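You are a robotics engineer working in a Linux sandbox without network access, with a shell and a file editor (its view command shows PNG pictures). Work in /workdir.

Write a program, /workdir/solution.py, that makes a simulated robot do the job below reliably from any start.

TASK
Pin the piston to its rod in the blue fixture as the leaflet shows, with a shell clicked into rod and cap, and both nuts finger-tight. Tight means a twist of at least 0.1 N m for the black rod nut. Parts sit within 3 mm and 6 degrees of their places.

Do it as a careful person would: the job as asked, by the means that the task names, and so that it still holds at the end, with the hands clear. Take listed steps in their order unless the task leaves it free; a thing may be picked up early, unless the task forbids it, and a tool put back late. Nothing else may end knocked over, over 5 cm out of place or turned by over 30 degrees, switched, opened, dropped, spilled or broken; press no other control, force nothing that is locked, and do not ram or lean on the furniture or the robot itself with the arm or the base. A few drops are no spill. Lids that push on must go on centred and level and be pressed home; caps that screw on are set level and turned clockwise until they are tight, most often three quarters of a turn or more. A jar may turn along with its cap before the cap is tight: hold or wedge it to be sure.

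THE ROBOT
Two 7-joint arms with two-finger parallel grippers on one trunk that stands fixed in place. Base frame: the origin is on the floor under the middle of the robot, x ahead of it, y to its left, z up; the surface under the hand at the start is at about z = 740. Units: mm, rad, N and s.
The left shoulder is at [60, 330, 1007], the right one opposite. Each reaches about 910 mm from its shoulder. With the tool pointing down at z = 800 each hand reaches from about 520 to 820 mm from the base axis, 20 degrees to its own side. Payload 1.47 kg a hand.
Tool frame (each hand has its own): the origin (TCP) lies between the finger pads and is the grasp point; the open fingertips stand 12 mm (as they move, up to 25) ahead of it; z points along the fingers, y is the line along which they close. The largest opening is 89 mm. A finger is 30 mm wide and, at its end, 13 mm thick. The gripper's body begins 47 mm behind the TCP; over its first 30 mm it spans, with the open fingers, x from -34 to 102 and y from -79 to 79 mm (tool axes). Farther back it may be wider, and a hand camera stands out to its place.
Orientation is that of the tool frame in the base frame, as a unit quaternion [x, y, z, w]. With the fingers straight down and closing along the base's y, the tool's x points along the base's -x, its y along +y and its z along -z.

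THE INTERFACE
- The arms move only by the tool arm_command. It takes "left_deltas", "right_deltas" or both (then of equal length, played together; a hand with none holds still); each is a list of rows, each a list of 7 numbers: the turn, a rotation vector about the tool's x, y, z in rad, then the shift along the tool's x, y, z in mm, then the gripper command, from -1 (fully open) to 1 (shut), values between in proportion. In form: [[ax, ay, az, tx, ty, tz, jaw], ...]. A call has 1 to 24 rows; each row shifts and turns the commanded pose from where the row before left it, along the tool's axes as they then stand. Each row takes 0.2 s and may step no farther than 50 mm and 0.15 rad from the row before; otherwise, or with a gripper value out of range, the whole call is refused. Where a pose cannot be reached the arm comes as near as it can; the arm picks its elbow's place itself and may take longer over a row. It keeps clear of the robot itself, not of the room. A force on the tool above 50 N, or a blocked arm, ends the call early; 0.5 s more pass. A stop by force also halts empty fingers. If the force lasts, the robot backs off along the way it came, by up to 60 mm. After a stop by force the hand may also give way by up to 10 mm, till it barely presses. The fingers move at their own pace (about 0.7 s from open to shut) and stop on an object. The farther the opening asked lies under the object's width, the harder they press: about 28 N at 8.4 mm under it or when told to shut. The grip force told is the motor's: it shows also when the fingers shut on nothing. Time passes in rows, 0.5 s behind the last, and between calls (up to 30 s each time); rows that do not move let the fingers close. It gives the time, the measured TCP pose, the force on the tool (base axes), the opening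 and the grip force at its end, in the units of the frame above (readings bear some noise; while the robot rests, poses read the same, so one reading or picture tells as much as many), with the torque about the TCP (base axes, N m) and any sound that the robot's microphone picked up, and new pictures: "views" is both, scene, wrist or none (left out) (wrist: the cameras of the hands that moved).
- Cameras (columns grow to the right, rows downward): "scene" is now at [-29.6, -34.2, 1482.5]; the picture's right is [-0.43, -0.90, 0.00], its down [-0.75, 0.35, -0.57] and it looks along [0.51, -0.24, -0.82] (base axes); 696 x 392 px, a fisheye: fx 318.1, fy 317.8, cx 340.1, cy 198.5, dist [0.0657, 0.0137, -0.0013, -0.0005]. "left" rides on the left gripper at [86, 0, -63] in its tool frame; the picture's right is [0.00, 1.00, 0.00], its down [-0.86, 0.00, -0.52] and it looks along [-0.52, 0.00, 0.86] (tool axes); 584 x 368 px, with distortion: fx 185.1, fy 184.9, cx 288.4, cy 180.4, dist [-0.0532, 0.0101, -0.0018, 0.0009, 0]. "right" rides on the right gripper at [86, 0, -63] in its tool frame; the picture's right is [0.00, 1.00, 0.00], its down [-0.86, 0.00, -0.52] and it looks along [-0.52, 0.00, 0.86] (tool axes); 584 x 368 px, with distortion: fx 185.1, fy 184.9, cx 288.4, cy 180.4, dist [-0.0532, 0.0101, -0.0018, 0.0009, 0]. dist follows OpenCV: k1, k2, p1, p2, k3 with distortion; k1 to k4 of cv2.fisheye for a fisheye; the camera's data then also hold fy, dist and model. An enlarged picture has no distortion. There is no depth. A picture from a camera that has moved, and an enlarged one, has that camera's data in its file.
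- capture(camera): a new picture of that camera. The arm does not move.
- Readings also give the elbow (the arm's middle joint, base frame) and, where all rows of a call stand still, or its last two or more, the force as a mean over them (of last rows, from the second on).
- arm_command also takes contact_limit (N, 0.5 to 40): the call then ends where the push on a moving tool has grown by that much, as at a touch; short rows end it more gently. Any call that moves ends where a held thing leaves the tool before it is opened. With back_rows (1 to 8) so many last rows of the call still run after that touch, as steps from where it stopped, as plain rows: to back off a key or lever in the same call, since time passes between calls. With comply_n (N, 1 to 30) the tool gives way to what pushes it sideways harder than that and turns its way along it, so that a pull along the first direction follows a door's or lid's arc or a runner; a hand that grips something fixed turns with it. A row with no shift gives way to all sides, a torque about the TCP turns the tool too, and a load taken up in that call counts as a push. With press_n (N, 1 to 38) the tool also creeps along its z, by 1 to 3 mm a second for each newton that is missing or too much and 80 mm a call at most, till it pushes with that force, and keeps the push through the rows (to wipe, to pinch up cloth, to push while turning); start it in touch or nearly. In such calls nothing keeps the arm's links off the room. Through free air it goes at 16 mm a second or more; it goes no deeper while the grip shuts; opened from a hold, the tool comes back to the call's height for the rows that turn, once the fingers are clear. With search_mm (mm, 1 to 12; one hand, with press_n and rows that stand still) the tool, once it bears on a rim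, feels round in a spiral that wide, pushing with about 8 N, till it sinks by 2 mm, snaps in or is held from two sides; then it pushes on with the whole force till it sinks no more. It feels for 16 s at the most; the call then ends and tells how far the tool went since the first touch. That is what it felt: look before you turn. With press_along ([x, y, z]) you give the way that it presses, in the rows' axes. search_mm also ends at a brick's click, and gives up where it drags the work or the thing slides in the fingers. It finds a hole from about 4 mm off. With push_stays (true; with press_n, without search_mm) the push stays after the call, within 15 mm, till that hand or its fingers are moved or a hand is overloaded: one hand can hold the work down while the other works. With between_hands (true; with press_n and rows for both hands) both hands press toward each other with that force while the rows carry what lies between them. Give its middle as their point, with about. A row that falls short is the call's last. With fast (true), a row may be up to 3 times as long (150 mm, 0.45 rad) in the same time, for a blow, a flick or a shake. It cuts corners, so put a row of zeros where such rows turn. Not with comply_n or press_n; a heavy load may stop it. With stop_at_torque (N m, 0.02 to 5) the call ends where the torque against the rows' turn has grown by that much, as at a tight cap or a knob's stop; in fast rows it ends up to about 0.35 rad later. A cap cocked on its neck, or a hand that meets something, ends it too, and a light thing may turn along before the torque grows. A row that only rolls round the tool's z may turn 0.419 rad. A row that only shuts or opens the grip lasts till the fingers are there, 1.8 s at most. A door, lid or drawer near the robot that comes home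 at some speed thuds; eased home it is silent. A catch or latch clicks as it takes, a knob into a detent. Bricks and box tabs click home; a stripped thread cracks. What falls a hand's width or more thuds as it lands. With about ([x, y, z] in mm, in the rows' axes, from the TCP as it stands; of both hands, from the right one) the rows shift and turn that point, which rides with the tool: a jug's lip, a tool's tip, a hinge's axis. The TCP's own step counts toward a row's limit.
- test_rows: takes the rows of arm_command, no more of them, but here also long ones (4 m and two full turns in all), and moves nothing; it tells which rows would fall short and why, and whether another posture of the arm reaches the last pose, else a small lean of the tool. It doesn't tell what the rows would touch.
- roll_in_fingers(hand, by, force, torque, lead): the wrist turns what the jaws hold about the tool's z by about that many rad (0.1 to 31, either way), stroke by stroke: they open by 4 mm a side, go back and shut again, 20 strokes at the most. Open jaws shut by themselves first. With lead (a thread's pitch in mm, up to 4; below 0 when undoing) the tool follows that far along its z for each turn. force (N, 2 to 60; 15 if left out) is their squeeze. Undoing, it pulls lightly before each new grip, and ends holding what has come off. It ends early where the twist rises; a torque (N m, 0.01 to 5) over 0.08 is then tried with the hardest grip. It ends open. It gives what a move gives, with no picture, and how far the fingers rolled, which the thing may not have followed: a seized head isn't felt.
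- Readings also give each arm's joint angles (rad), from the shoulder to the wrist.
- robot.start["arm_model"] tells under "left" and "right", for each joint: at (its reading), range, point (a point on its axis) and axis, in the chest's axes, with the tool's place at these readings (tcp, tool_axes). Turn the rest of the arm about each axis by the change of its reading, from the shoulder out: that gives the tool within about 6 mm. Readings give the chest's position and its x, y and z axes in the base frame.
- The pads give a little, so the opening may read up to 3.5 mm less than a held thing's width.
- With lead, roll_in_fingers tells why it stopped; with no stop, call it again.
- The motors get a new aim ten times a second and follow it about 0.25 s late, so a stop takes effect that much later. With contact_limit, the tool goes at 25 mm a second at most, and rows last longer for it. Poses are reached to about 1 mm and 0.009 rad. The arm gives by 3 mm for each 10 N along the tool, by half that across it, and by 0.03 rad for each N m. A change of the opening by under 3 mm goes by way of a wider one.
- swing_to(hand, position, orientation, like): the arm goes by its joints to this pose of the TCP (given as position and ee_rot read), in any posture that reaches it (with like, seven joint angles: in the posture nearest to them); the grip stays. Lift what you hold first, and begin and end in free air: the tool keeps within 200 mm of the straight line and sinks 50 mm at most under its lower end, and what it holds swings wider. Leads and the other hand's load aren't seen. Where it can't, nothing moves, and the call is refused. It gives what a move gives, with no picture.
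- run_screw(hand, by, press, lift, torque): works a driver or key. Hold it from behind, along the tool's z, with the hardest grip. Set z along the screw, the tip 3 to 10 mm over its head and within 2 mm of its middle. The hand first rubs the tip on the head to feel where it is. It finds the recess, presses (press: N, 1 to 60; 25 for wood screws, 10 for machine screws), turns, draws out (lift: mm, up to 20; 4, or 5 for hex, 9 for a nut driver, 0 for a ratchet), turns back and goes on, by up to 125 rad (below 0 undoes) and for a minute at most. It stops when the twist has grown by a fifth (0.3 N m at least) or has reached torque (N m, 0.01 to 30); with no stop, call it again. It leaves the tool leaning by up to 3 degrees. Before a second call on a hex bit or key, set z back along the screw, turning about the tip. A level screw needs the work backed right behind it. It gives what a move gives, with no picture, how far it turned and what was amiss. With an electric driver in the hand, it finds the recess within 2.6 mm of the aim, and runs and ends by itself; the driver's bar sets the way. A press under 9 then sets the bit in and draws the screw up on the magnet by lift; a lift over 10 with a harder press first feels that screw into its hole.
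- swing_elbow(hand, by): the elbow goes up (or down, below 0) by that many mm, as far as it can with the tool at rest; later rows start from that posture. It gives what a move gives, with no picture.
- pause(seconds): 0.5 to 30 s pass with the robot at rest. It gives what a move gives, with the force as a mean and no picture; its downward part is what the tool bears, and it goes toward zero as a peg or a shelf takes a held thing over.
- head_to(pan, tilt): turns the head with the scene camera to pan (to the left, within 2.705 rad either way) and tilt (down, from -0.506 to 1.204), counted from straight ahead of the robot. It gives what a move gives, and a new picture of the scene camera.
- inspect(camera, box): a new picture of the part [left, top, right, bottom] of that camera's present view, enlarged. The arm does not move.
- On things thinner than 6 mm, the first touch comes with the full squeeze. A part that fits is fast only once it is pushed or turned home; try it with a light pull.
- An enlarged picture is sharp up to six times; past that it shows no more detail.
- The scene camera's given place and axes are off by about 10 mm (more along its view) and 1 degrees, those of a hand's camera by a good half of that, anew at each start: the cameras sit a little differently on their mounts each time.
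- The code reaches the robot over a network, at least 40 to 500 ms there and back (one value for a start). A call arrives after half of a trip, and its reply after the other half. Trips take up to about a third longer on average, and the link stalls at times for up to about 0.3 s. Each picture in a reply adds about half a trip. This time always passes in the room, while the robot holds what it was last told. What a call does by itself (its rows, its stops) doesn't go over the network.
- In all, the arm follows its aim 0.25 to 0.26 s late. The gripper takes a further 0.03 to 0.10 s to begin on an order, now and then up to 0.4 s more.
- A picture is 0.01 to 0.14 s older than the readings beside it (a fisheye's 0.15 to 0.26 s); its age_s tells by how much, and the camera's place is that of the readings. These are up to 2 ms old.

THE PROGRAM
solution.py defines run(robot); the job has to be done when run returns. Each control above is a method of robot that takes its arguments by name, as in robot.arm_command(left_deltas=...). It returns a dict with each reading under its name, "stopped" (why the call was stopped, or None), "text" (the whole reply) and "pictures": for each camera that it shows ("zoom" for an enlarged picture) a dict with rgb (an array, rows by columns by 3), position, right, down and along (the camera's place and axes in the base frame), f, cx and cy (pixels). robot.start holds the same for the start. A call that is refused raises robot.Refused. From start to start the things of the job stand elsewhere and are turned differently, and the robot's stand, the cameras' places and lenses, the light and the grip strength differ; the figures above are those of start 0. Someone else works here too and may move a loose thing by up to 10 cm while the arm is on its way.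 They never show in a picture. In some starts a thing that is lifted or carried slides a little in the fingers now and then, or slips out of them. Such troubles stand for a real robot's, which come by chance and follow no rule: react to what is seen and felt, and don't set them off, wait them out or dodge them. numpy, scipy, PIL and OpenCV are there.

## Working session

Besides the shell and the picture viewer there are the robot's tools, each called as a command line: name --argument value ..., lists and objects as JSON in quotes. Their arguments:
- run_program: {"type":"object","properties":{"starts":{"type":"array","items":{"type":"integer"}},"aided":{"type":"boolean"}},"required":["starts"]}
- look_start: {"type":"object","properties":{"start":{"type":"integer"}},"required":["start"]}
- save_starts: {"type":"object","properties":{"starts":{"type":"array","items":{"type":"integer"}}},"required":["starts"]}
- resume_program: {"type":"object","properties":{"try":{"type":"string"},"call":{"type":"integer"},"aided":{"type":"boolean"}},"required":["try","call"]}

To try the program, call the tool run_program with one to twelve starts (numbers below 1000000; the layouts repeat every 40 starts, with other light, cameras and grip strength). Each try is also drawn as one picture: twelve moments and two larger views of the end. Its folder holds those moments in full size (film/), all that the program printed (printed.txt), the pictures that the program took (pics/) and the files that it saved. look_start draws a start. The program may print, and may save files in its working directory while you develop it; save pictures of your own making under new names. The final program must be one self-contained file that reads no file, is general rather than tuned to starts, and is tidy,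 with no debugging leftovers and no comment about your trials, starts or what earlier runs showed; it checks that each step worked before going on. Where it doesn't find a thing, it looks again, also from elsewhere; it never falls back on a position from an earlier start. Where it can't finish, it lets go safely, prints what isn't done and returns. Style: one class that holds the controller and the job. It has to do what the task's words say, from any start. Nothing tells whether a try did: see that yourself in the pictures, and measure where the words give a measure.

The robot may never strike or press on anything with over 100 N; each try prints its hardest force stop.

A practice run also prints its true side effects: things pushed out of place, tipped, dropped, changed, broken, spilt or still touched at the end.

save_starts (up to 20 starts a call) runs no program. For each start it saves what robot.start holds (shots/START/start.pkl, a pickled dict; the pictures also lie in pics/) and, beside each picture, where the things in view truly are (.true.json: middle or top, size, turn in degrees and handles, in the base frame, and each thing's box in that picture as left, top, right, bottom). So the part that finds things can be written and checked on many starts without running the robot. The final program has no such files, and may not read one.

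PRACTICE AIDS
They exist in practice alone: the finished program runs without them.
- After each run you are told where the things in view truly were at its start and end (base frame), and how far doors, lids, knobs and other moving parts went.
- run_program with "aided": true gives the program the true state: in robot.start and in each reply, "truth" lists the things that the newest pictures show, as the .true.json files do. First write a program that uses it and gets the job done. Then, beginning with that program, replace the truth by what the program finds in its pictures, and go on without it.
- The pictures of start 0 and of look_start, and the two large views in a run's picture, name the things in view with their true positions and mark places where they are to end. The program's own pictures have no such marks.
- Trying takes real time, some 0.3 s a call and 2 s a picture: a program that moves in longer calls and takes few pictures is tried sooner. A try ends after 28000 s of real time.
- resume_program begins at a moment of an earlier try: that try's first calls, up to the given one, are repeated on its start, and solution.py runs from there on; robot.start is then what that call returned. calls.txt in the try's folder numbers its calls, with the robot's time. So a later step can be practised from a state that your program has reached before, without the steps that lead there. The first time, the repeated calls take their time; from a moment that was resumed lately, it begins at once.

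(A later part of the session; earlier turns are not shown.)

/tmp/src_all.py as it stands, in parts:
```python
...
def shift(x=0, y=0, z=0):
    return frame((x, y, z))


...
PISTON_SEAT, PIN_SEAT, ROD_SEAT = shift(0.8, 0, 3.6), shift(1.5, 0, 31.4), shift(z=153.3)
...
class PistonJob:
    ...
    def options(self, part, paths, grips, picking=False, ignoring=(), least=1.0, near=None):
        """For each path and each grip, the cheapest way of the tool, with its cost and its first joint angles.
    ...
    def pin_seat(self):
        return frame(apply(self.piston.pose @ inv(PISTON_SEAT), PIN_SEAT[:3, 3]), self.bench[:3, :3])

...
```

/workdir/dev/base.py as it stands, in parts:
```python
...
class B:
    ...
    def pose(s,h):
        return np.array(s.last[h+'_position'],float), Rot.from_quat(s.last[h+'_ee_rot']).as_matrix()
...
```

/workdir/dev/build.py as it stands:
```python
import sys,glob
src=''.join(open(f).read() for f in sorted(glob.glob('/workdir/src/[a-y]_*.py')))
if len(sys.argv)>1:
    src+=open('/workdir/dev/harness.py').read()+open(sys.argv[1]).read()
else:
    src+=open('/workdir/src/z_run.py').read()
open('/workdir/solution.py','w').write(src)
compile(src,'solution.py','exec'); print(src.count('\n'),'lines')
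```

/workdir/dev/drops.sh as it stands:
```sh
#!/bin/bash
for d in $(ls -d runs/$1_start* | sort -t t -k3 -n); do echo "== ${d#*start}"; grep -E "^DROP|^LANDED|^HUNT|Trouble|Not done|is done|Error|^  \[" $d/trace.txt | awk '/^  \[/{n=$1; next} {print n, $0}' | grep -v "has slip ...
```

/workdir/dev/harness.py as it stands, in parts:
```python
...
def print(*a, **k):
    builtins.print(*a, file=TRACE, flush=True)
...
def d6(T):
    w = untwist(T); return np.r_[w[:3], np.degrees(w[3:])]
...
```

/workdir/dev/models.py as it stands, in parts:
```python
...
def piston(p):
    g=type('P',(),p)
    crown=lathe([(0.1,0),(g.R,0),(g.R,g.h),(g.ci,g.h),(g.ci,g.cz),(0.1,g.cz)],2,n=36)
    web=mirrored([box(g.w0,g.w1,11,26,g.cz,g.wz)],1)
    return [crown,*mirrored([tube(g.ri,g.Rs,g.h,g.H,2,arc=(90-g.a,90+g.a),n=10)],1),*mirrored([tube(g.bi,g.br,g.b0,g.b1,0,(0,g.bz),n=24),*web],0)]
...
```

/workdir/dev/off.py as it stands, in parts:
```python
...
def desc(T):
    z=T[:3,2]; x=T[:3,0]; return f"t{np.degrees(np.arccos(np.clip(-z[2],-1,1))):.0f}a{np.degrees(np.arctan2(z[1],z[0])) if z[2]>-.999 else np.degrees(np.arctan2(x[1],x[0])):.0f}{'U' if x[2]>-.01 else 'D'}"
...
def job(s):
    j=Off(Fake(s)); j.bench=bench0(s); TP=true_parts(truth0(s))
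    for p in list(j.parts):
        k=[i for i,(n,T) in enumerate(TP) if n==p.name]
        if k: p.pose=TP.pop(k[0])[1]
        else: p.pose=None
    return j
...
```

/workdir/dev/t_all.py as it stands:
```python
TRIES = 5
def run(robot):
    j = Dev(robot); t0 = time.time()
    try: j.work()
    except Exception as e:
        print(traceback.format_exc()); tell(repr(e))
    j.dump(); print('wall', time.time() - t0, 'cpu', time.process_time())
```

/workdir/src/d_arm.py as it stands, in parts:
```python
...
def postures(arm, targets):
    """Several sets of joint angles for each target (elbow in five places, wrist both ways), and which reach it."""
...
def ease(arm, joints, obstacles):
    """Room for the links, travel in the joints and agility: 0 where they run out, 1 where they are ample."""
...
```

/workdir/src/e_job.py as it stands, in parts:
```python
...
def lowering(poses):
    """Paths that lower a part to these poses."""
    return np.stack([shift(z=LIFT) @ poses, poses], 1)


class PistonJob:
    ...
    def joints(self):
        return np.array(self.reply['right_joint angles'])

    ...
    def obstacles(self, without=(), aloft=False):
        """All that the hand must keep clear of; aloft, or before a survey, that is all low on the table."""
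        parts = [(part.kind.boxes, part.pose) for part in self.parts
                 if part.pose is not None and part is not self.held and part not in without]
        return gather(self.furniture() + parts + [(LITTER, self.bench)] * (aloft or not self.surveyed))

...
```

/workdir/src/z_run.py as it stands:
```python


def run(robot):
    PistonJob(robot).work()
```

```bash
cd /workdir; cat dev/risk.sh dev/o_risk.py; cat dev/o_all.py; cat src/d_arm.py
```

```text
(OMP_NUM_THREADS=1 python3 dev/o_risk.py 3 14 17 18 > /tmp/r1.txt &  OMP_NUM_THREADS=1 python3 dev/o_risk.py 6 10 22 34 > /tmp/r2.txt; wait); tail -qn6 /tmp/r1.txt /tmp/r2.txt; grep -ho " [Dd][0-9]" /tmp/r[12].txt | sort | uniq -c | tr '\n' ' '; grep -ho "TROUBLE[^|]*\|[0-9]*s n[0-9]*" /tmp/r[12].txt | tr '\n' ' '
exec(open('/workdir/dev/off.py').read())
ROWS=[]
_travel=Off.travel
def travel(s,target,joints):
    n=len(s.robot.trace); t=s.robot.t; a=s.tool(); c=time.process_time(); s.kind=''
    _travel(s,target,joints)
    if s.held and len(s.robot.trace)>n:
        P=apply(inv(s.bench),(forward(s.arm,np.array(s.robot.trace[n:]))[0]@s.held.in_hand@np.r_[s.held.kind.middle,1])[:,:3])
        E=apply(inv(s.bench),[apply(T@s.held.in_hand,s.held.kind.middle) for T in (a,target)])
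        ROWS.append((s.held.name,s.robot.t-t,P[:,2].max()-E[:,2].max(),P[:,0].max()-max(E[:,0].max(),-50),min(E[:,1].min(),-100)-P[:,1].min(),P[:,1].max()-max(E[:,1].max(),130),time.process_time()-c))
Off.travel=travel
for s in map(int,sys.argv[1:]): whole(s)
for name in 'piston rod pin shell cap nut'.split():
    A=np.maximum(np.array([r[1:] for r in ROWS if r[0]==name]),0)
    print(name,len(A),'time/up/ledge/wall/left/cpu mean',A.mean(0).round(),'max',A.max(0).round())
exec(open('/workdir/dev/off.py').read())
for s in map(int,sys.argv[1:]): whole(s)


# ---------------------------------------------------------------- the arm

def make_arm(start):
    model, chest = start['arm_model']['right'], squared(start['chest position'], start['chest axes'])
    axes = np.array(model['axis']) @ chest[:3, :3].T
    axes /= norm(axes, axis=1)[:, None]
    tool = squared(model['tcp'], model['tool_axes'])
    return Record(at=np.array(model['at']), limits=np.array(model['range']), points=apply(chest, model['point']),
                  axes=axes, cross=np.cross(np.eye(3), axes[:, None]), tool=chest @ tool)


def forward(arm, joints):
    """Tool pose, joint points, joint axes and Jacobian (lengths in units of 300 mm) for each set of joint angles."""
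    rotation, origin = np.tile(np.eye(3), (len(joints), 1, 1)), np.zeros((len(joints), 3))
    points, axes = np.empty((2, len(joints), 7, 3))
    for i, (angle, cross) in enumerate(zip((joints - arm.at).T[..., None, None], arm.cross)):
        points[:, i], axes[:, i] = rotation @ arm.points[i] + origin, rotation @ arm.axes[i]
        rotation = rotation @ (np.eye(3) + np.sin(angle) * cross + (1 - np.cos(angle)) * (cross @ cross))
        origin = points[:, i] - rotation @ arm.points[i]
    tool = np.tile(np.eye(4), (len(joints), 1, 1))
    tool[:, :3, :3], tool[:, :3, 3] = rotation, origin
    tool = tool @ arm.tool
    jacobian = np.concatenate([np.cross(axes, tool[:, None, :3, 3] - points) / 300, axes], 2).swapaxes(1, 2)
    return tool, points, axes, jacobian


def pursue(arm, joints, targets, rounds):
    """Moves the joints toward the targets by the least change, as the robot does. Gives joints and the miss in mm."""
    for _ in range(rounds):
        tool, _, _, jacobian = forward(arm, joints)
        spin = Rotation.from_matrix(targets[:, :3, :3] @ tool[:, :3, :3].swapaxes(1, 2)).as_rotvec()
        error = np.c_[(targets[:, :3, 3] - tool[:, :3, 3]) / 300, spin]
        back = jacobian.swapaxes(1, 2)
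        change = (back @ np.linalg.solve(jacobian @ back + 2e-4 * np.eye(6), error[..., None]))[..., 0]
        joints = joints + change * np.minimum(1, 0.5 / (abs(change).max(1, keepdims=True) + 1e-9))
    return joints, 300 * norm(error, axis=1)


def follow(arm, joints, ways):
    """The joint angles along each of the dense ways, and where the arm keeps to it."""
    track, kept = [], []
    for targets in ways.swapaxes(0, 1):
        joints, miss = pursue(arm, joints, targets, 2)
        track.append(joints)
        kept.append(miss < 8)
    return np.stack(track, 1), np.stack(kept, 1)


def bent_swings(arm, starts, ends, point, bow):
    """Postures from each start to its end, such that a point that rides with the tool goes straight but for a bow."""
    count = int(np.clip(abs(ends - starts).max() / 0.4, 2, 9)) + 1
    joints, shares = np.linspace(starts, ends, count, axis=1).reshape(-1, 7), np.linspace(0, 1, count)[:, None]
    first, last = (forward(arm, some)[0][:, None, :3] @ np.r_[point, 1] for some in (starts, ends))
    aims = (first + shares * (last - first) + np.sqrt(4 * shares * (1 - shares)) * bow).reshape(-1, 3)
    for share in (0.4, 0.7, 1, 1, 1):
        tool, points, axes, _ = forward(arm, joints)
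        places = tool[:, :3] @ np.r_[point, 1]
        slopes = np.cross(axes, places[:, None] - points)
        pull = np.linalg.solve(slopes.swapaxes(1, 2) @ slopes + 400 * np.eye(3), (aims - places)[..., None])
        joints = joints + share * (slopes @ pull)[..., 0]
    return joints.reshape(-1, count, 7)


def postures(arm, targets):
    """Several sets of joint angles for each target (elbow in five places, wrist both ways), and which reach it."""
    wrist = targets[:, :3, 3] - 250 * targets[:, :3, Z] - arm.points[0]
    seeds = np.array([(*shoulder, 1.6, *hand) for hand in ((0, 1.2, 0), (2.2, -0.6, 0), (-2.2, -0.6, 0))
                      for shoulder in ((0, 0.2, 0), (1, 0.6, -0.9), (-1, 0.6, 0.9), (-1, -0.6, 0.9), (1, -0.5, -0.9))])
    joints = (seeds + np.arctan2(wrist[:, Y], wrist[:, X])[:, None, None] * np.eye(7)[0]).reshape(-1, 7)
    targets = np.repeat(targets, len(seeds), axis=0)
    rest = forward(arm, joints)[0][:, :3, :3].swapaxes(1, 2) @ targets[:, :3, :3]
    joints[:, 6] = np.arctan2(rest[:, 1, 0] - rest[:, 0, 1], rest[:, 0, 0] + rest[:, 1, 1])
    joints, miss = pursue(arm, joints, targets, 14)
    joints[:, ::2] = (joints[:, ::2] + np.pi) % (2 * np.pi) - np.pi
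    return joints.reshape(-1, len(seeds), 7), (miss < 1).reshape(-1, len(seeds))


def ease(arm, joints, obstacles):
    """Room for the links, travel in the joints and agility: 0 where they run out, 1 where they are ample."""
    flat = joints.reshape(-1, 7)
    if len(flat) > 600:
        batches = [ease(arm, flat[first:first + 600], obstacles) for first in range(0, len(flat), 600)]
        return np.concatenate(batches, 1).reshape(3, *joints.shape[:-1])
    tool, points, axes, jacobian = forward(arm, flat)
    elbow, wrist, flange = points[:, 3], points[:, 4], points[:, 6]
    forearm, aside = [wrist - back * axes[:, 4] for back in (80, 160, 240)], -70 * axes[:, 3]
    links = np.stack([elbow, elbow + aside, (elbow + forearm[2]) / 2 + aside, forearm[2] + aside, *forearm,
                      wrist - 40 * axes[:, 5], wrist + 25 * axes[:, 5], flange - 95 * axes[:, 6],
                      flange - 30 * axes[:, 6]], 1)
    room = (point_distance(links, obstacles).min(2) - (70, 72, 72, 72, 72, 62, 62, 57, 62, 57, 45)).min(1)
    hand = (tool[:, None] @ np.array([[0, 0, -10, 1], [95, 0, -80, 1], [0, 55, -65, 1], [0, -55, -65, 1],
                                      [0, 0, -130, 1]])[..., None])[..., :3, 0]
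    upper = np.stack([arm.points[0] + share * (points[:, 2] - arm.points[0]) for share in (0, 0.35, 0.7)], 1)
    column = np.broadcast_to(arm.points[0] - np.outer((80, 170, 260), (0, 0, 1)), upper.shape)
    for outer, inner, apart in ((hand, np.concatenate([upper, column, links[:, 3:7]], 1), 85),
                                (links[:, 7:], np.concatenate([upper, column], 1), 115),
                                (links[:, 4:9], arm.points[0] + 70 * axes[:, 1:2], 143)):
        room = np.minimum(room, norm(outer[:, :, None] - inner[:, None], axis=3).min((1, 2)) - apart)
    travel = np.minimum(flat - arm.limits[:, 0], arm.limits[:, 1] - flat).min(1)
    agility = np.sqrt(np.maximum(np.linalg.eigvalsh(jacobian @ jacobian.swapaxes(1, 2))[:, 0], 0))
    margins = (room - 5) / 50, (travel - 0.12) / 0.45, (agility - 0.08) / 0.15
    return np.array(margins).reshape(3, *joints.shape[:-1])


def strain(arm, joints, obstacles, least):
    """How awkward each posture is; infinite where it leaves less than the least margin."""
    margins = ease(arm, joints, obstacles)
    return np.where(margins.min(0) < least, np.inf, 3 * (np.maximum(1 - margins, 0) ** 2).sum(0))


def best_postures(arm, ways, obstacles, near, least=0.05):
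    """For each way, the cost of the easiest posture in which the arm can follow it, and its first joint angles.

    The ways lie close together, so those that end turned alike are rated once.
    """
    _, distinct, alike = np.unique(np.round(ways[:, -1, :3, :3].reshape(-1, 9) + 1e-4, 1), True, True, axis=0)
    joints, reached = postures(arm, ways[distinct, -1])
    cost = np.where(reached, strain(arm, joints, obstacles, least), np.inf)
    extra = 0.35 * norm(joints - np.broadcast_to(near, (len(ways), 7))[distinct, None], axis=2) + 0.25 * abs(joints[..., 4])
    cost[np.argsort(np.argsort(cost + extra)) >= 4] = np.inf
    way, seed = np.nonzero(np.isfinite(cost))
    if len(way):
        track, kept = follow(arm, joints[way, seed], densify(ways[distinct, ::-1], 35)[way])
        joints[way, seed] = track[:, -1]
        cost[way, seed] = np.where(kept, strain(arm, track, obstacles, least), np.inf).max(1)
    best = alike, (cost + extra).argmin(1)[alike]
    return (cost + extra)[best], pursue(arm, joints[best], ways[:, 0], 3)[0]
```

```bash
cd /workdir; cat dev/off.py; cat /tmp/r1.txt | cut -c1-900
```

```text
exec(open('/workdir/dev/fake.py').read())
import traceback
def desc(T):
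    z=T[:3,2]; x=T[:3,0]; return f"t{np.degrees(np.arccos(np.clip(-z[2],-1,1))):.0f}a{np.degrees(np.arctan2(z[1],z[0])) if z[2]>-.999 else np.degrees(np.arctan2(x[1],x[0])):.0f}{'U' if x[2]>-.01 else 'D'}"
LAST={}
_bent=bent_swings
def bent_swings(*a): LAST['bow']=a[-1]; return _bent(*a)
class Off(PistonJob):
    line=''
    def note(s,*a): pass
    def survey(s):
        s.face(apply(s.bench,(-190,30,0)),[(0, tilt, distance) for distance in (450, 410, 370) for tilt in (15, 5)]); s.set_gap(89); s.surveyed=True; return []
    def measure(s,part,spread,*a,**k):
        if part is s.held: part.in_hand=twist(s.random.normal(0,[.3,.1,.3,.002,.006,.002]))@part.in_hand
        return Record(in_hand=part.in_hand,pose=s.load() if part is s.held else part.pose,share=.9,count=500)
    def pick(s,part,plan):
        s.robot.want=plan.grip.width; s.line+=f' {getattr(plan,"cost",0):.0f}{plan.grip.name[:2]}:{desc(plan.way[1])}'+('>L' if getattr(plan,'laying',1) is not None else '>'+desc(plan.put[-2])); super().pick(part,plan)
    def set_gap(s,gap):
        s.robot.width=getattr(s.robot,'want',None) if gap==0 else None
        s.robot.want=None if gap==0 else getattr(s.robot,'want',None)
        super().set_gap(gap)
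    def feel(s,target,limit,step=1.5):
        if limit==8 and s.held and s.held.name=='piston': target=s.aim(s.bench@PISTON_SEAT)
        s.go([target],20); s.snapped=True; return False
    def press(s,*a,**k): s.reply['text']='it sank'
    def swing(s,*p):
        if s.held and len(p)>2 and 'bow' in LAST: s.line+=f" b{LAST['bow'].round().astype(int).tolist()}".replace(', ',',')
        super().swing(*p)
    def detour(s,a,b,m):
        LAST.clear()
        t=time.time(); r=super().detour(a,b,m); s.line+=f' {"D" if s.held else "d"}{len(r) if r else 0}'+('' if m==14 else f'({m})'); return r
def job(s):
    j=Off(Fake(s)); j.bench=bench0(s); TP=true_parts(truth0(s))
    for p in list(j.parts):
        k=[i for i,(n,T) in enumerate(TP) if n==p.name]
        if k: p.pose=TP.pop(k[0])[1]
        else: p.pose=None
    return j
def whole(s):
    j=job(s); t0=time.time()
    for label, step in [('room', j.make_room), ('piston', j.seat_piston), ('rod', j.seat_rod), ('pin', j.seat_pin), ('push', j.push_pin), ('shell1', j.line_rod), ('shell2', j.line_cap), ('cap', j.seat_cap),
                            ('nut1', lambda: j.screw_nut('left')), ('nut2', lambda: j.screw_nut('right')), ('nut3', lambda: j.screw_nut('left'))]:
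        j.line+=' |'+label
        for k in range(4):
            try:
                if j.held: j.robot.want=j.grip.width
                j.recover(); j.survey(); step(); break
            except Exception as e:
                j.line+=' TROUBLE '+repr(e)+traceback.format_exc()[-400:]*(not isinstance(e,RuntimeError)); j.distrust_grip()
        else:
            j.line+=' FAIL'; break
    print(s,j.line,f'{time.time()-t0:.0f}s n{j.robot.n}',flush=True); return j
3  |room |piston 5sk:t50a-38U>t50a0U |rod 8en:t15a152U>t75a0D b[0,0,0] |pin 8en:t20a180D>t20a-0D D2 |push |shell1 2ed:t0a72U>t0a90U b[0,0,0] |shell2 2ed:t0a85U>t0a82U |cap 17:t10a172D>L 12:t60a-90U>L b[0,0,0] 6:t30a120D>t60a0U b[0,0,0] |nut1 4fl:t0a22U>t0a0U |nut2 3fl:t0a-28U>t0a0U |nut3 56s n344
14  |room |piston 1ed:t0a-58U>t0a-0U b[0,0,0] 16:t30a-55D>L b[0,0,0] 5sk:t50a-150U>t50a0U b[0,0,0] |rod 8en:t15a-157U>t75a0D b[0,0,0] |pin 7en:t20a180D>t20a-0D b[-4,60,27] |push |shell1 2ed:t0a100U>t0a90U b[0,0,0] |shell2 1ed:t0a120U>t0a86U b[0,0,0] |cap 16:t0a-4U>L 13:t60a-30U>L b[0,0,0] 6:t30a90D>t60a0U b[0,0,0] |nut1 3fl:t0a104U>t0a0U b[0,0,0] |nut2 10fl:t0a118U>t0a8U b[0,0,0] |nut3 57s n407
17  |room |piston 5sk:t40a-78U>t40a0U b[0,0,0] |rod 6en:t5a-178D>t85a-0U b[0,0,0] |pin 7en:t20a180D>t20a-0D D2 |push |shell1 2ed:t0a110U>t0a90U b[0,0,0] |shell2 3ed:t0a99U>t0a71U |cap 14:t70a-19D>L b[0,0,0] 6:t20a120D>t70a0U b[0,0,0] |nut1 13fl:t0a-136U>t0a84U b[0,0,0] |nut2 5fl:t0a61U>t0a0U b[0,0,0] |nut3 38s n369
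18  |room |piston 5sk:t50a-111U>t50a0U b[0,0,0] |rod 8en:t0a-165U>t90a0D b[0,0,0] |pin 7en:t20a180D>t20a-0D D2 |push |shell1 2ed:t0a74U>t0a90U |shell2 2ed:t0a106U>t0a29U b[3,13,22] |cap 19:t0a29U>L 11:t60a-120U>L b[0,0,0] 6:t0a30U>t90a0D b[0,0,0] |nut1 6fl:t0a89U>t0a0U b[0,0,0] |nut2 6fl:t0a-120U>t0a-8U b[0,0,0] |nut3 38s n403
piston 5 time/up/ledge/wall/left/cpu mean [14. 43.  0.  0.  0.  1.] max [21. 66.  0.  0.  0.  2.]
rod 4 time/up/ledge/wall/left/cpu mean [23. 14.  0.  0.  0.  1.] max [27. 39.  0.  0.  0.  1.]
pin 4 time/up/ledge/wall/left/cpu mean [ 28. 144.  24.  48.   2.   4.] max [ 35. 208.  43.  69.   9.   5.]
shell 9 time/up/ledge/wall/left/cpu mean [ 6. 10.  0.  0.  0.  1.] max [10. 72.  0.  0.  0.  1.]
cap 11 time/up/ledge/wall/left/cpu mean [13. 33.  0.  0.  3.  1.] max [22. 66.  0.  0. 30.  2.]
nut 8 time/up/ledge/wall/left/cpu mean [9. 5. 0. 0. 0. 1.] max [16. 40.  0.  0.  0.  1.]
```

```bash
cd /workdir; python3 dev/build.py dev/t_all.py; cat dev/fake.py | head -20; cat > /tmp/p1.py <<'E'
exec(open('/workdir/dev/off.py').read())
for s in (3,14,17,18,6,10):
    j=job(s); j.surveyed=True
    j.piston.pose=j.bench@PISTON_SEAT; j.rod.pose=j.bench@ROD_SEAT; j.piston.place=j.rod.place='x'
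    pin=j.pin; seat=j.pin_seat()@shift(-24)
    paths=np.array([[seat @ shift(-63, 0, 20), seat @ shift(-48), seat @ shift(-1)]])
    G=[g for g in pin.kind.grips if g.name=='end']
    puts=j.options(pin,paths,G)
    print(s,j.bench[:2,3], d6(inv(j.bench)@pin.pose))
    sym=pin.kind.symmetry
    out=[]
    for k in range(2):
        pin.kind.symmetry=sym[k:k+1]
        out.append(j.options(pin,lowering(pin.pose[None]),G,True,near=puts.joints[0]))
    pin.kind.symmetry=sym
    for i,g in enumerate(G):
        if np.isfinite(puts.cost[0,i]): print('  ',desc(puts.ways[0,i,-2]),f'{puts.cost[0,i]:.1f}',puts.joints[0,i].round(1),[(desc(o.ways[0,i,1]),round(o.cost[0,i],1),o.joints[0,i].round(1).tolist() if np.isfinite(o.cost[0,i]) else '') for o in out])
E
python3 /tmp/p1.py 2>&1 | cut -c1-220 | head -70
```

```text
2185 lines
exec(open('/workdir/dev/lib.py').read())
class Fake:
    class Refused(Exception): pass
    def __init__(s,n):
        s.start=start0(n); s.arm=make_arm(s.start); s.q=np.array(s.start['right_joint angles']); s.r=dict(s.start); s.t=0; s.gap=89.; s.width=None; s.n=0; s.trace=[]
    def rep(s,**k):
        T=forward(s.arm,s.q[None])[0][0]; s.n+=1; s.t+=.8
        s.r.update({'right_position':T[:3,3].tolist(),'right_ee_rot':Rotation.from_matrix(T[:3,:3]).as_quat().tolist(),'right_joint angles':s.q.tolist(),'right_finger_gap':s.gap,'time':s.t,'stopped':None,'text':''}); return dict(s.r,**k)
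    def arm_command(s,right_deltas=None,left_deltas=None,**k):
        if left_deltas: s.r['left_position']=[380,380,1100]; return s.rep()
        T=forward(s.arm,s.q[None])[0][0]
        for r in right_deltas:
            assert norm(r[:3])<=.15 and norm(r[3:6])<=50
            T=T@twist(np.r_[r[3:6],r[:3]]); q,m=pursue(s.arm,s.q[None],T[None],4); s.q=np.clip(q[0],s.arm.limits[:,0],s.arm.limits[:,1]); s.t+=.2
            s.gap=max(44.5*(1-r[6]),s.width or 0); s.trace.append(s.q)
        return s.rep()
    def swing_to(s,hand,position,orientation,like):
        T=frame(position,Rotation.from_quat(orientation).as_matrix()); q,m=pursue(s.arm,np.array([like]),T[None],10); assert m[0]<1
        s.t+=1+abs(q[0]-s.q).max(); s.trace+=list(np.linspace(s.q,q[0],10)); s.q=q[0]; return s.rep()
    def roll_in_fingers(s,**k): return s.rep(text='stopped rose to the torque', **{'fingers rolled': 45})
Traceback (most recent call last):
  File "/tmp/p1.py", line 9, in <module>
    print(s,j.bench[:2,3], d6(inv(j.bench)@pin.pose))
                           ^^
NameError: name 'd6' is not defined
```

```bash
cd /workdir; sed -i 's/d6(/deg6(/' /tmp/p1.py; python3 /tmp/p1.py 2>&1 | cut -c1-220 | head -50
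```

```text
3 [ 600.  -321.5] [-140.  -100.5   27.7    0.     0.     0. ]
   t10a-0D 6.4 [ 0.7  0.6 -0.9  2.  -2.4 -0.7 -0.7] [('t10a-0D', np.float64(inf), ''), ('t10a180D', np.float64(inf), '')]
   t10a-0D 6.4 [ 0.7  0.5 -1.   2.1 -2.4 -0.7 -0.7] [('t10a-0D', np.float64(6.4), [-0.2, -0.2, -0.0, 2.7, 0.1, 0.5, 2.8]), ('t10a180D', np.float64(4.2), [0.6, 0.3, -0.9, 2.1, 0.3, 1.0, -0.4])]
   t15a-0D 4.8 [ 0.7  0.5 -0.9  2.1 -2.4 -0.6 -0.7] [('t15a-0D', np.float64(inf), ''), ('t15a180D', np.float64(inf), '')]
   t15a-0D 4.6 [ 0.7  0.4 -0.9  2.2 -2.4 -0.6 -0.7] [('t15a-0D', np.float64(inf), ''), ('t15a180D', np.float64(4.5), [0.6, 0.4, -0.8, 2.0, 0.3, 1.2, -0.4])]
   t20a-0D 5.2 [-0.4  0.3  0.6  2.2  2.6 -0.4  0.6] [('t20a-0D', np.float64(inf), ''), ('t20a180D', np.float64(inf), '')]
   t20a-0D 3.2 [-0.4  0.3  0.6  2.2  2.6 -0.4  0.6] [('t20a-0D', np.float64(inf), ''), ('t20a180D', np.float64(5.1), [0.5, 0.5, -0.8, 1.8, 0.3, 1.3, -0.4])]
   t45a-0U 5.1 [ 0.2  0.3 -0.2  2.9 -0.  -0.9  0.1] [('t45a-0U', np.float64(inf), ''), ('t45a180U', np.float64(inf), '')]
   t45a-0U 3.8 [ 0.2  0.3 -0.2  2.9 -0.  -0.9  0.1] [('t45a-0U', np.float64(inf), ''), ('t45a180U', np.float64(inf), '')]
   t50a-0U 4.9 [ 1.1  0.9 -1.1  2.9 -0.4 -1.2  0.8] [('t50a-0U', np.float64(inf), ''), ('t50a180U', np.float64(inf), '')]
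   t50a-0U 4.6 [ 1.1  0.9 -1.1  2.9 -0.4 -1.2  0.8] [('t50a-0U', np.float64(inf), ''), ('t50a180U', np.float64(inf), '')]
   t55a-0U 4.7 [ 1.   1.  -1.   2.9 -0.2 -1.3  0.8] [('t55a-0U', np.float64(inf), ''), ('t55a180U', np.float64(inf), '')]
   t55a-0U 5.4 [ 1.   1.  -1.   2.9 -0.2 -1.4  0.8] [('t55a-0U', np.float64(inf), ''), ('t55a180U', np.float64(inf), '')]
   t60a-0U 5.3 [ 0.3  0.7 -0.3  2.9  0.  -1.5  0.2] [('t60a-0U', np.float64(inf), ''), ('t60a180U', np.float64(inf), '')]
   t60a-0U 7.1 [ 0.3  0.8 -0.3  2.8  0.  -1.5  0.2] [('t60a-0U', np.float64(inf), ''), ('t60a180U', np.float64(inf), '')]
14 [ 600.  -421.5] [-140.  -100.5   27.7    0.     0.     0. ]
   t10a-0D 5.7 [ 0.7  0.1 -0.9  2.5  0.4  0.4  2.6] [('t10a-0D', np.float64(inf), ''), ('t10a180D', np.float64(inf), '')]
   t10a-0D 6.1 [ 0.7  0.1 -0.9  2.5  0.4  0.4  2.6] [('t10a-0D', np.float64(3.6), [-0.5, -0.1, -0.0, 2.6, 0.2, 0.5, 2.5]), ('t10a180D', np.float64(4.2), [-0.4, 0.3, -0.0, 2.0, -0.1, 1.0, -0.3])]
17 [ 650.  -270.5] [-140.  -100.5   27.7    0.     0.     0. ]
   t10a-0D 6.5 [ 0.7  0.7 -0.9  1.8 -2.3 -0.8 -0.5] [('t10a-0D', np.float64(inf), ''), ('t10a180D', np.float64(inf), '')]
   t10a-0D 6.5 [ 0.8  0.7 -0.9  1.8 -2.4 -0.8 -0.5] [('t10a-0D', np.float64(inf), ''), ('t10a180D', np.float64(4.2), [0.6, 0.5, -0.8, 1.9, 0.3, 1.1, -0.3])]
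   t15a-0D 4.9 [ 0.8  0.6 -0.9  1.9 -2.3 -0.7 -0.6] [('t15a-0D', np.float64(inf), ''), ('t15a180D', np.float64(inf), '')]
   t15a-0D 4.7 [ 0.8  0.6 -0.9  1.9 -2.3 -0.7 -0.6] [('t15a-0D', np.float64(inf), ''), ('t15a180D', np.float64(4.5), [0.6, 0.6, -0.7, 1.8, 0.4, 1.2, -0.3])]
   t20a-0D 4.9 [ 0.8  0.5 -0.9  2.  -2.3 -0.5 -0.6] [('t20a-0D', np.float64(inf), ''), ('t20a180D', np.float64(inf), '')]
   t20a-0D 2.9 [ 0.8  0.5 -0.9  2.  -2.3 -0.5 -0.6] [('t20a-0D', np.float64(inf), ''), ('t20a180D', np.float64(5.1), [0.5, 0.7, -0.7, 1.6, 0.4, 1.4, -0.3])]
   t25a-0D 5.6 [ 0.6  0.4 -0.6  2.1 -2.5 -0.3 -0.5] [('t25a-0D', np.float64(inf), ''), ('t25a180D', np.float64(5.9), [0.4, 0.8, -0.7, 1.5, 0.4, 1.5, -0.3])]
   t25a-0D 3.6 [ 0.6  0.4 -0.6  2.1 -2.5 -0.3 -0.5] [('t25a-0D', np.float64(inf), ''), ('t25a180D', np.float64(5.8), [0.4, 0.8, -0.7, 1.5, 0.4, 1.5, -0.3])]
   t30a-0D 7.0 [ 0.5  0.3 -0.2  2.2  2.5 -0.2  0.9] [('t30a-0D', np.float64(inf), ''), ('t30a180D', np.float64(6.0), [0.4, 0.9, -0.7, 1.3, 0.4, 1.6, -0.3])]
   t30a-0D 5.0 [ 0.5  0.3 -0.2  2.2  2.5 -0.2  0.9] [('t30a-0D', np.float64(inf), ''), ('t30a180D', np.float64(6.0), [0.4, 0.9, -0.7, 1.3, 0.4, 1.7, -0.3])]
   t35a-0U 9.1 [ 0.3  0.3 -0.2  2.3 -2.6 -0.   2.7] [('t35a-0U', np.float64(inf), ''), ('t35a180U', np.float64(inf), '')]
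   t35a-0D 7.4 [ 0.8  0.3 -0.6  2.3  2.8 -0.   0.7] [('t35a-0D', np.float64(inf), ''), ('t35a180D', np.float64(inf), '')]
   t35a-0U 8.5 [ 0.3  0.2 -0.2  2.3 -2.6 -0.   2.7] [('t35a-0U', np.float64(inf), ''), ('t35a180U', np.float64(inf), '')]
   t35a-0D 6.6 [ 0.8  0.3 -0.6  2.3  2.8 -0.   0.7] [('t35a-0D', np.float64(inf), ''), ('t35a180D', np.float64(inf), '')]
   t40a-0U 7.9 [ 0.1  0.2 -0.1  2.4 -2.7  0.1  2.8] [('t40a-0U', np.float64(inf), ''), ('t40a180U', np.float64(inf), '')]
   t40a-0U 6.2 [ 0.1  0.2 -0.   2.4 -2.7  0.1  2.8] [('t40a-0U', np.float64(inf), ''), ('t40a180U', np.float64(inf), '')]
   t45a-0U 4.0 [ 0.3  0.4 -0.1  2.7  0.2 -0.7  0. ] [('t45a-0U', np.float64(inf), ''), ('t45a180U', np.float64(inf), '')]
   t45a-0U 2.7 [ 0.3  0.4 -0.1  2.7  0.2 -0.8  0. ] [('t45a-0U', np.float64(inf), ''), ('t45a180U', np.float64(inf), '')]
   t50a-0U 3.9 [ 0.4  0.5 -0.1  2.7  0.2 -0.9  0.1] [('t50a-0U', np.float64(inf), ''), ('t50a180U', np.float64(inf), '')]
   t50a-0U 3.5 [ 0.4  0.5 -0.1  2.7  0.2 -0.9  0.1] [('t50a-0U', np.float64(inf), ''), ('t50a180U', np.float64(inf), '')]
   t55a-0U 3.6 [ 0.4  0.6 -0.1  2.7  0.2 -1.1  0.1] [('t55a-0U', np.float64(inf), ''), ('t55a180U', np.float64(inf), '')]
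   t55a-0U 4.3 [ 0.4  0.6 -0.1  2.7  0.2 -1.1  0.1] [('t55a-0U', np.float64(inf), ''), ('t55a180U', np.float64(inf), '')]
18 [ 650.  -271.5] [-140.  -100.5   27.7    0.     0.     0. ]
   t10a-0D 6.5 [ 0.7  0.7 -0.9  1.8 -2.3 -0.8 -0.5] [('t10a-0D', np.float64(inf), ''), ('t10a180D', np.float64(inf), '')]
   t10a-0D 6.5 [ 0.7  0.7 -0.9  1.8 -2.4 -0.8 -0.5] [('t10a-0D', np.float64(inf), ''), ('t10a180D', np.float64(4.2), [0.6, 0.5, -0.8, 1.9, 0.3, 1.1, -0.3])]
   t15a-0D 4.9 [ 0.8  0.6 -0.9  1.9 -2.3 -0.7 -0.6] [('t15a-0D', np.float64(inf), ''), ('t15a180D', np.float64(inf), '')]
   t15a-0D 4.7 [ 0.8  0.6 -0.9  1.9 -2.3 -0.7 -0.6] [('t15a-0D', np.float64(inf), ''), ('t15a180D', np.float64(4.5), [0.5, 0.6, -0.7, 1.8, 0.4, 1.2, -0.3])]
   t20a-0D 5.0 [ 0.8  0.5 -0.9  2.  -2.3 -0.5 -0.6] [('t20a-0D', np.float64(inf), ''), ('t20a180D', np.float64(inf), '')]
   t20a-0D 2.9 [ 0.8  0.5 -0.9  2.  -2.3 -0.5 -0.7] [('t20a-0D', np.float64(inf), ''), ('t20a180D', np.float64(5.1), [0.5, 0.7, -0.7, 1.6, 0.4, 1.4, -0.3])]
   t25a-0D 5.7 [ 0.6  0.4 -0.6  2.1 -2.5 -0.3 -0.5] [('t25a-0D', np.float64(inf), ''), ('t25a180D', np.float64(5.9), [0.4, 0.8, -0.7, 1.5, 0.4, 1.5, -0.3])]
   t25a-0D 3.6 [ 0.6  0.4 -0.6  2.1 -2.5 -0.3 -0.5] [('t25a-0D', np.float64(inf), ''), ('t25a180D', np.float64(5.8), [0.4, 0.8, -0.7, 1.5, 0.4, 1.5, -0.3])]
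```

```bash
cd /workdir; for r in 027 028 029; do bash dev/drops.sh $r | grep -A1 "DROP pin" | grep -v "^--"; done; grep -l "pin has slipped" runs/02[3-7]*/trace.txt; python3 - <<'E'
exec(open('/workdir/dev/off.py').read())
j=job(3); print(j.arm.limits)
E
```

```text
[363] DROP pin [-139 -94 73 1 -0 -179 ]
[390] LANDED pin [([-112, -220, 4], -90, 90)]
[178] DROP pin [-139 -99 41 -0 -0 -179]
[189] LANDED pin [([-140, -101, 27], -90, 90)]
[163] DROP pin [-139 -100 54 -0 -0 -179]
[177] LANDED pin [([-73, -72, 10], -160, 90)]
[193] DROP pin [-84 -71 58 -2 2 109]
[207] LANDED pin [([-76, -86, 10], -159, 90)]
[229] DROP pin [-138 9 49 0 0 59]
[243] LANDED pin [([-136, 10, 10], -32, 90)]
[193] DROP pin [-139 -100 67 0 0 -0]
[228] LANDED pin [([-119, -100, 23], -101, 58)]
[323] DROP pin [-121 -81 117 -8 15 -15]
[340] LANDED pin [([-103, -13, 10], 53, 90)]
[275] DROP pin [ -71 -2 122 54 -19 -103 ]
[290] LANDED pin [([-74, 33, 10], -22, 90)]
runs/023_start5/trace.txt
runs/027_start28/trace.txt
runs/027_start29/trace.txt
runs/027_start7/trace.txt
[[-3.05  3.05]
 [-2.02  2.06]
 [-3.05  3.05]
 [-0.05  3.16]
 [-3.05  3.05]
 [-1.66  3.11]
 [-3.05  3.05]]
```

```bash
cd /workdir; cat > /tmp/p2.py <<'E'
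exec(open('/workdir/dev/off.py').read())
for s in (3,17):
    j=job(s); j.surveyed=True
    j.piston.pose=j.bench@PISTON_SEAT; j.rod.pose=j.bench@ROD_SEAT; j.piston.place=j.rod.place='x'
    pin=j.pin; seat=j.pin_seat()@shift(-24)
    paths=np.array([[seat @ shift(-63, 0, 20), seat @ shift(-48), seat @ shift(-1)]])
    G=[g for g in pin.kind.grips if g.name=='end']
    puts=j.options(pin,paths,G)
    for i in (1,3,5):
        for k in (0,-2):
            T=puts.ways[0,i,k]; q,ok=postures(j.arm,T[None]); e=ease(j.arm,q[0],j.obstacles(without=[pin]))
            print(s,desc(T),k,[(q[0,m].round(1).tolist(),e[:,m].round(1).tolist()) for m in range(5) if ok[0,m] and q[0,m,5]>0][:3])
E
python3 /tmp/p2.py 2>&1 | cut -c1-260
```

```text
3 t10a-0D 0 [([0.0, 0.1, -0.0, 2.6, -0.0, 0.4, -3.1], [1.5, -0.4, 1.0]), ([1.1, 0.1, -1.0, 2.6, 0.2, 0.4, 3.0], [2.1, -0.1, 0.3]), ([-1.0, 0.1, 1.0, 2.6, -0.3, 0.4, -2.9], [0.9, 0.0, 0.3])]
3 t10a-0D -2 [([0.0, 0.3, -0.0, 2.3, -0.0, 0.4, -3.1], [0.8, -0.4, 1.3]), ([0.6, 0.3, -0.6, 2.3, 0.4, 0.4, 2.8], [0.8, 0.2, 1.3]), ([-0.6, 0.3, 0.6, 2.3, -0.5, 0.4, -2.8], [0.4, 0.3, 1.3])]
3 t10a-0D 0 [([0.0, 0.0, -0.0, 2.6, -0.0, 0.3, -3.1], [1.5, -0.4, 1.0]), ([1.1, 0.1, -1.0, 2.6, 0.2, 0.4, 3.0], [2.0, -0.2, 0.3]), ([-1.1, 0.1, 1.0, 2.6, -0.2, 0.4, -3.0], [0.9, -0.0, 0.3])]
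3 t10a-0D -2 [([0.0, 0.3, -0.0, 2.4, -0.0, 0.4, -3.1], [0.9, -0.4, 1.2]), ([0.7, 0.3, -0.6, 2.3, 0.4, 0.4, 2.8], [0.9, 0.2, 1.2]), ([-0.6, 0.3, 0.6, 2.3, -0.5, 0.4, -2.8], [0.4, 0.3, 1.2])]
3 t15a-0D 0 [([0.0, 0.0, -0.0, 2.6, -0.0, 0.2, -3.1], [1.5, -0.4, 0.5]), ([1.1, 0.1, -1.1, 2.6, 0.2, 0.2, 3.0], [1.9, -0.1, 0.0]), ([-1.1, 0.1, 1.0, 2.6, -0.3, 0.2, -2.9], [1.0, 0.0, 0.0])]
3 t15a-0D -2 [([0.0, 0.3, -0.0, 2.4, -0.0, 0.2, -3.1], [1.1, -0.4, 0.8]), ([0.6, 0.3, -0.5, 2.4, 0.5, 0.2, 2.8], [1.1, 0.3, 0.8]), ([-0.5, 0.3, 0.5, 2.4, -0.5, 0.2, -2.7], [0.6, 0.4, 0.8])]
17 t10a-0D 0 [([0.1, 0.2, -0.0, 2.4, -0.1, 0.4, -3.0], [0.7, -0.1, 1.3]), ([0.9, 0.3, -0.7, 2.4, 0.4, 0.4, 3.0], [1.8, -0.2, 1.2]), ([-0.6, 0.3, 0.7, 2.3, -0.4, 0.5, -2.7], [-0.3, 0.6, 1.2])]
17 t10a-0D -2 [([0.1, 0.4, -0.0, 2.1, -0.0, 0.4, -3.0], [0.8, -0.1, 1.7]), ([0.7, 0.5, -0.6, 2.1, 0.5, 0.5, 2.9], [0.8, 0.0, 1.8]), ([-0.4, 0.5, 0.5, 2.1, -0.5, 0.5, -2.7], [-0.5, 0.6, 1.8])]
17 t10a-0D 0 [([0.1, 0.2, -0.0, 2.4, -0.1, 0.4, -3.0], [0.7, -0.1, 1.3]), ([0.9, 0.3, -0.8, 2.4, 0.4, 0.4, 3.0], [1.8, -0.2, 1.1]), ([-0.6, 0.3, 0.7, 2.4, -0.4, 0.4, -2.7], [-0.3, 0.6, 1.1])]
17 t10a-0D -2 [([0.1, 0.4, -0.0, 2.1, -0.0, 0.4, -3.0], [0.8, -0.1, 1.7]), ([0.7, 0.5, -0.6, 2.1, 0.5, 0.5, 2.9], [0.9, 0.0, 1.7]), ([-0.4, 0.5, 0.5, 2.1, -0.5, 0.5, -2.7], [-0.5, 0.6, 1.7])]
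17 t15a-0D 0 [([0.1, 0.2, -0.0, 2.4, -0.1, 0.3, -2.9], [0.7, 0.0, 0.8]), ([0.9, 0.2, -0.7, 2.4, 0.4, 0.3, 3.0], [1.7, -0.2, 0.7]), ([-0.6, 0.2, 0.7, 2.4, -0.5, 0.3, -2.6], [-0.2, 0.7, 0.8])]
17 t15a-0D -2 [([0.1, 0.4, -0.0, 2.2, -0.1, 0.3, -3.0], [0.8, -0.1, 1.2]), ([0.6, 0.4, -0.5, 2.2, 0.4, 0.3, 2.9], [1.1, -0.0, 1.3]), ([-0.3, 0.4, 0.4, 2.2, -0.5, 0.3, -2.6], [-0.2, 0.7, 1.2])]
```

```bash
cd /workdir; for r in 028 029; do bash dev/drops.sh $r | grep -E -A1 "DROP (shell|nut)" | grep -v "^--"; done; echo; for f in runs/02[0-9]*/trace.txt; do grep -n -E "left the tool|slid" $f | grep -v DROP | head -5 | sed "s|^|${f:5:11} |" | sed -E 's/F\[.*gap/gap/' | cut -c1-150; done | head -70
```

```text
[295] DROP shell [ 0 0 171 0 0 0]
[308] LANDED shell [([-1, -1, 146], -89, 0), ([-235, 78, 11], -58, 0)]
[427] DROP nut [-32 29 219 0. 0 0]
[459] LANDED nut [([-236, 57, 6], 139, 0), ([-33, 32, 10], -30, 0)]
[703] DROP nut [-33 32 220 -0 0 -0]
[727] LANDED nut [([-101, -13, 8], 64, 97), ([-29, -90, 6], 89, 0)]
[384] DROP shell [-266 103 80 -0 -0 20]
[396] LANDED shell [([1, 0, 144], -90, 0), ([-267, 104, 11], -69, 0)]
[579] DROP nut [ -0. -32 198 -0 -0 -0]
[583] LANDED nut []
[759] DROP nut [ 81 152 201 -41 -40 87]
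[774] LANDED nut [([-61, -142, 6], 66, 0), ([99, 169, 6], 83, 0)]
[794] DROP nut [-21 102 58 14 -2 72]
[811] LANDED nut [([-61, -142, 6], 66, 0), ([-35, 119, 6], 25, 180)]
[424] DROP shell [-239 1 97 -0 -0 160]
[456] LANDED shell [([-239, 1, 21], -107, 0), ([-1, -1, 144], -88, 0)]
[331] DROP shell [ 0 1 170 0 0 0]
[345] LANDED shell [([-180, 111, 11], -106, 0), ([-1, 2, 146], -90, 0)]
[741] DROP nut [-13 201 98 0 -0 -90]
[754] LANDED nut [([-81, 61, 6], -1, 0), ([-15, 202, 6], 118, 0)]
[539] DROP shell [-259 92 83 0 0 -0]
[558] LANDED shell [([-260, 93, 11], -88, 0), ([1, -1, 144], -90, 0)]
[739] DROP nut [-125 -4 40 0 -0 29 ]
[753] LANDED nut [([13, 74, 6], 112, 0), ([-125, -4, 6], -177, 0)]
[258] DROP shell [ 0 -1 210 -0 0 0]
[269] LANDED shell [([0, 1, 146], -87, 0), ([-255, 116, 11], -104, 0)]
[497] DROP nut [ -0 -34 219 -0 0 0]
[509] LANDED nut [([0, 33, 187], 132, 0), ([0, -33, 197], 27, 28)]
[409] DROP shell [-53 12 210 0 0 0]
[419] LANDED shell [([-203, 228, 11], -73, 0), ([-211, 96, 9], -151, 90)]
[443] DROP shell [-144 59 79 0 -0 59]
[456] LANDED shell [([-203, 228, 11], -73, 0), ([-150, 64, 11], 150, 0)]

020_start3/ 214:  [164] t261 arm_c n1  at [-39.39   0.48 226.35] gap 0.1  stopped in row 1 : the held thing left the tool; the commanded pose is now t
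020_start3/ 242:  [186] t300 arm_c n7 {'contact_limit': 5} at [-137.76   -2.18   39.95] gap 0.0  stopped in row 7 : the held thing left the tool; the 
020_start36 386:  [297] t417 arm_c n5  at [-206.03   15.58   64.98] gap 0.1  stopped in row 1 : the held thing left the tool; the commanded pose is no
023_start21 58:  [47] t95 arm_c n13  at [-78.42  -1.06  81.29] gap 0.2  heard: thud | stopped in row 13 : the held thing left the tool; the commanded 
023_start24 562:  [428] t706 arm_c n3  at [  4.01  33.57 252.35] gap 0.1  hardest press of base, trunk or arm so far: 110 N | stops so far: 2 | stoppe
023_start4/ 407:  [312] t503 arm_c n24  at [-109.54  148.22  110.51] gap 0.0  heard: thud | stopped in row 24 : the held thing left the tool; the comm
023_start5/ 147:  [111] t214 arm_c n3  at [-102.16  -99.42   66.39] gap 0.0  stopped in row 3 : the held thing left the tool; the commanded pose is no
023_start7/ 89:  [72] t147 swing n0  at [-90.09   1.02  97.87] gap 0.0 dq 0.03 q [ 0.96  0.31 -0.89  2.62 -0.29 -0.4   0.5 ] stopped : the held thing 
027_start15 87:  [71] t120 arm_c n1  at [-81.86  -0.51  85.29] gap 0.2  stopped in row 1 : the held thing left the tool; the commanded pose is now the
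027_start16 339:  [282] t435 arm_c n3  at [-61.51  61.88 276.31] gap 0.1  heard: thud | stopped in row 3 : the held thing left the tool; the commanded
027_start23 104:  [85] t158 arm_c n1  at [ -35.29 -137.54   78.18] gap 0.0  stopped in row 1 : the held thing left the tool; the commanded pose is now
027_start28 222:  [189] t260 swing n0  at [-108.49 -133.58  210.6 ] gap 0.0 dq 0.05 q [ 1.16  0.12 -1.07  2.15 -0.72  1.02 -0.15] heard: thud | stoppe
027_start29 232:  [190] t262 arm_c n1  at [-118.01 -118.72  186.75] gap 0.1  stopped in row 1 : the held thing left the tool; the commanded pose is no
027_start31 155:  [128] t212 arm_c n18  at [-84.22 100.67 137.15] gap 0.0  stopped in row 7 : the held thing left the tool; the commanded pose is now 
027_start7/ 82:  [71] t116 arm_c n4  at [ -19.03 -140.43   65.19] gap 0.0  heard: thud | stopped in row 4 : the held thing left the tool; the commande
027_start7/ 256:  [216] t312 swing n0  at [-123.25  -11.54   89.82] gap 0.2 dq 0.01 q [ 0.82  0.48 -0.95  2.04 -2.35 -0.56 -0.63] stopped : the held t
027_start7/ 398:  [335] t464 arm_c n13  at [-33.45   7.73 225.44] gap 0.1  heard: thud | stopped in row 13 : the held thing left the tool; the command
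027_start7/ 429:  [359] t495 arm_c n10  at [ -3.86   2.51 227.86] gap 0.0  heard: thud | stopped in row 10 : the held thing left the tool; the command
027_start7/ 562:Trouble: the shell has slid in the fingers.
028_start10 150:  [124] t230 arm_c n3  at [ 61.63 164.32  60.56] gap 0.0  stopped in row 3 : the held thing left the tool; the commanded pose is now t
028_start10 269:  [220] t406 arm_c n2  at [ 25.   161.39  84.48] gap 0.0  stopped in row 2 : the held thing left the tool; the commanded pose is now t
028_start17 134:  [108] t195 arm_c n1  at [-19.27 180.37 144.05] gap 0.1  stopped in row 1 : the held thing left the tool; the commanded pose is now t
028_start17 168:  [137] t244 swing n0  at [ 26.52 113.43 185.37] gap 0.0 dq 0.05 q [ 0.95  0.4  -0.7   2.   -0.73  0.25 -2.27] stopped : the held thin
028_start18 71:  [60] t109 swing n0  at [-114.72   -5.74  175.6 ] gap 0.1 dq 0.01 q [ 1.69  0.68 -1.44  2.17 -0.08  0.87  1.65] heard: thud | stopped 
028_start22 319:Trouble: the pin has slid in the fingers.
029_start10 223:  [190] t324 arm_c n1  at [-37.17 205.76  61.23] gap 0.0  stopped in row 1 : the held thing left the tool; the commanded pose is now t
029_start10 595:  [495] t812 arm_c n2  at [-217.48   -4.4    59.2 ] gap 0.0  stopped in row 2 : the held thing left the tool; the commanded pose is no
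029_start10 596:Trouble: a move ended 25 mm short (stopped in row 2 (right hand): the held thing left the tool; the commanded pose is now the measured
029_start14 133:  [112] t177 arm_c n1  at [  -4.85 -181.64   71.3 ] gap 0.0  stopped in row 1 : the held thing left the tool; the commanded pose is no
029_start14 279:  [231] t352 arm_c n1  at [ 23.26 204.68 189.73] gap 0.0  stopped in row 1 : the held thing left the tool; the commanded pose is now t
029_start16 148:  [132] t192 swing n0  at [-195.9   -6.1  135.9] gap 0.0 dq 0.03 q [ 0.15  0.03  0.41  2.37  2.63 -0.81  1.51] stopped : the held thin
029_start16 737:  [614] t829 swing n0  at [-162.44   67.18   82.91] gap 0.1 dq 0.10 q [ 0.19 -0.08  0.18  2.57  0.03  0.73 -0.04] stopped : the held t
029_start17 178:  [155] t244 arm_c n1  at [-17.48 175.86  61.41] gap 0.0  stopped in row 1 : the held thing left the tool; the commanded pose is now t
029_start18 617:  [513] t668 arm_c n1  at [-103.42  -90.85  155.7 ] gap 0.0  stopped in row 1 : the held thing left the tool; the commanded pose is no
029_start18 764:  [638] t833 swing n0  at [-170.01   77.62   92.31] gap 0.2 dq 0.01 q [ 0.79  0.13 -0.36  2.34 -0.43  0.71 -1.14] stopped : the held t
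029_start3/ 619:  [519] t890 arm_c n24  at [-38.68 -93.86 152.28] gap 0.0  stopped in row 8 : the held thing left the tool; the commanded pose is now 
029_start34 258:Trouble: the rod has slid in the fingers.
029_start39 93:  [80] t126 arm_c n1  at [-120.09   49.62  162.83] gap 0.1  stopped in row 1 : the held thing left the tool; the commanded pose is now 
029_start39 146:  [122] t172 arm_c n1  at [-163.26  104.19   76.98] gap 0.1  stopped in row 1 : the held thing left the tool; the commanded pose is no
029_start39 725:  [590] t746 swing n0  at [-101.02  -26.35  138.29] gap 0.0 dq 0.01 q [ 0.06 -0.15 -0.02  2.76  0.45 -0.04  0.68] stopped : the held t
```

```bash
cd /workdir; grep -l "DROP shell \[ *0\.[0-9]* *-1" runs/029*/trace.txt; bash dev/drops.sh 029 | sed -n '/== 17/,/== 18/p;/== 33/,/== 34/p'
```

```text
runs/029_start33/trace.txt
== 17
[197] DROP rod [-45 64 217 3 25 2]
[216] LANDED rod [([5, 119, 11], 96, 90)]
[424] DROP shell [-239 1 97 -0 -0 160]
[456] LANDED shell [([-239, 1, 21], -107, 0), ([-1, -1, 144], -88, 0)]
[516] HUNT shell (array([-13., -32., 12.]), array([-74., 108., 22.])) 26s
[516] no grip was found for the shell.
[552] HUNT shell (array([-11., -32., 10.]), array([-81., 108., 29.])) 29s
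[552] no grip was found for the shell.
[588] HUNT shell (array([-18., -24., 8.]), array([-32., 102., 31.])) 32s
[588] no grip was found for the shell.
[624] HUNT shell (array([-13., -31., 11.]), array([-70., 105., 20.])) 30s
[624] no grip was found for the shell.
[660] HUNT shell (array([-11., -32., 12.]), array([-119., -90., -60.])) 29s
[660] no grip was found for the shell.
[696] HUNT shell (array([ -9., -33., 10.]), array([-113., -94., -48.])) 31s
[696] no grip was found for the shell.
[732] HUNT shell (array([-11., -32., 9.]), array([-119., -88., -65.])) 24s
[732] no grip was found for the shell.
[768] HUNT shell None 31s
[768] shell is not to be seen.
[769] NOT DONE
== 18
== 33
[258] DROP shell [ 0 -1 210 -0 0 0]
[269] LANDED shell [([0, 1, 146], -87, 0), ([-255, 116, 11], -104, 0)]
[344] DROP cap [-192 -33 89 -0 0 142]
[354] LANDED cap [([-192, -33, 15], -129, 0)]
[497] DROP nut [ -0 -34 219 -0 0 0]
[509] LANDED nut [([0, 33, 187], 132, 0), ([0, -33, 197], 27, 28)]
[516] nut is not where it should be.
[549] HUNT nut None 34s
[549] nut is not to be seen.
[579] HUNT nut (array([-16., -36., 2.]), array([-172., 21., 14.])) 36s
== 34
```

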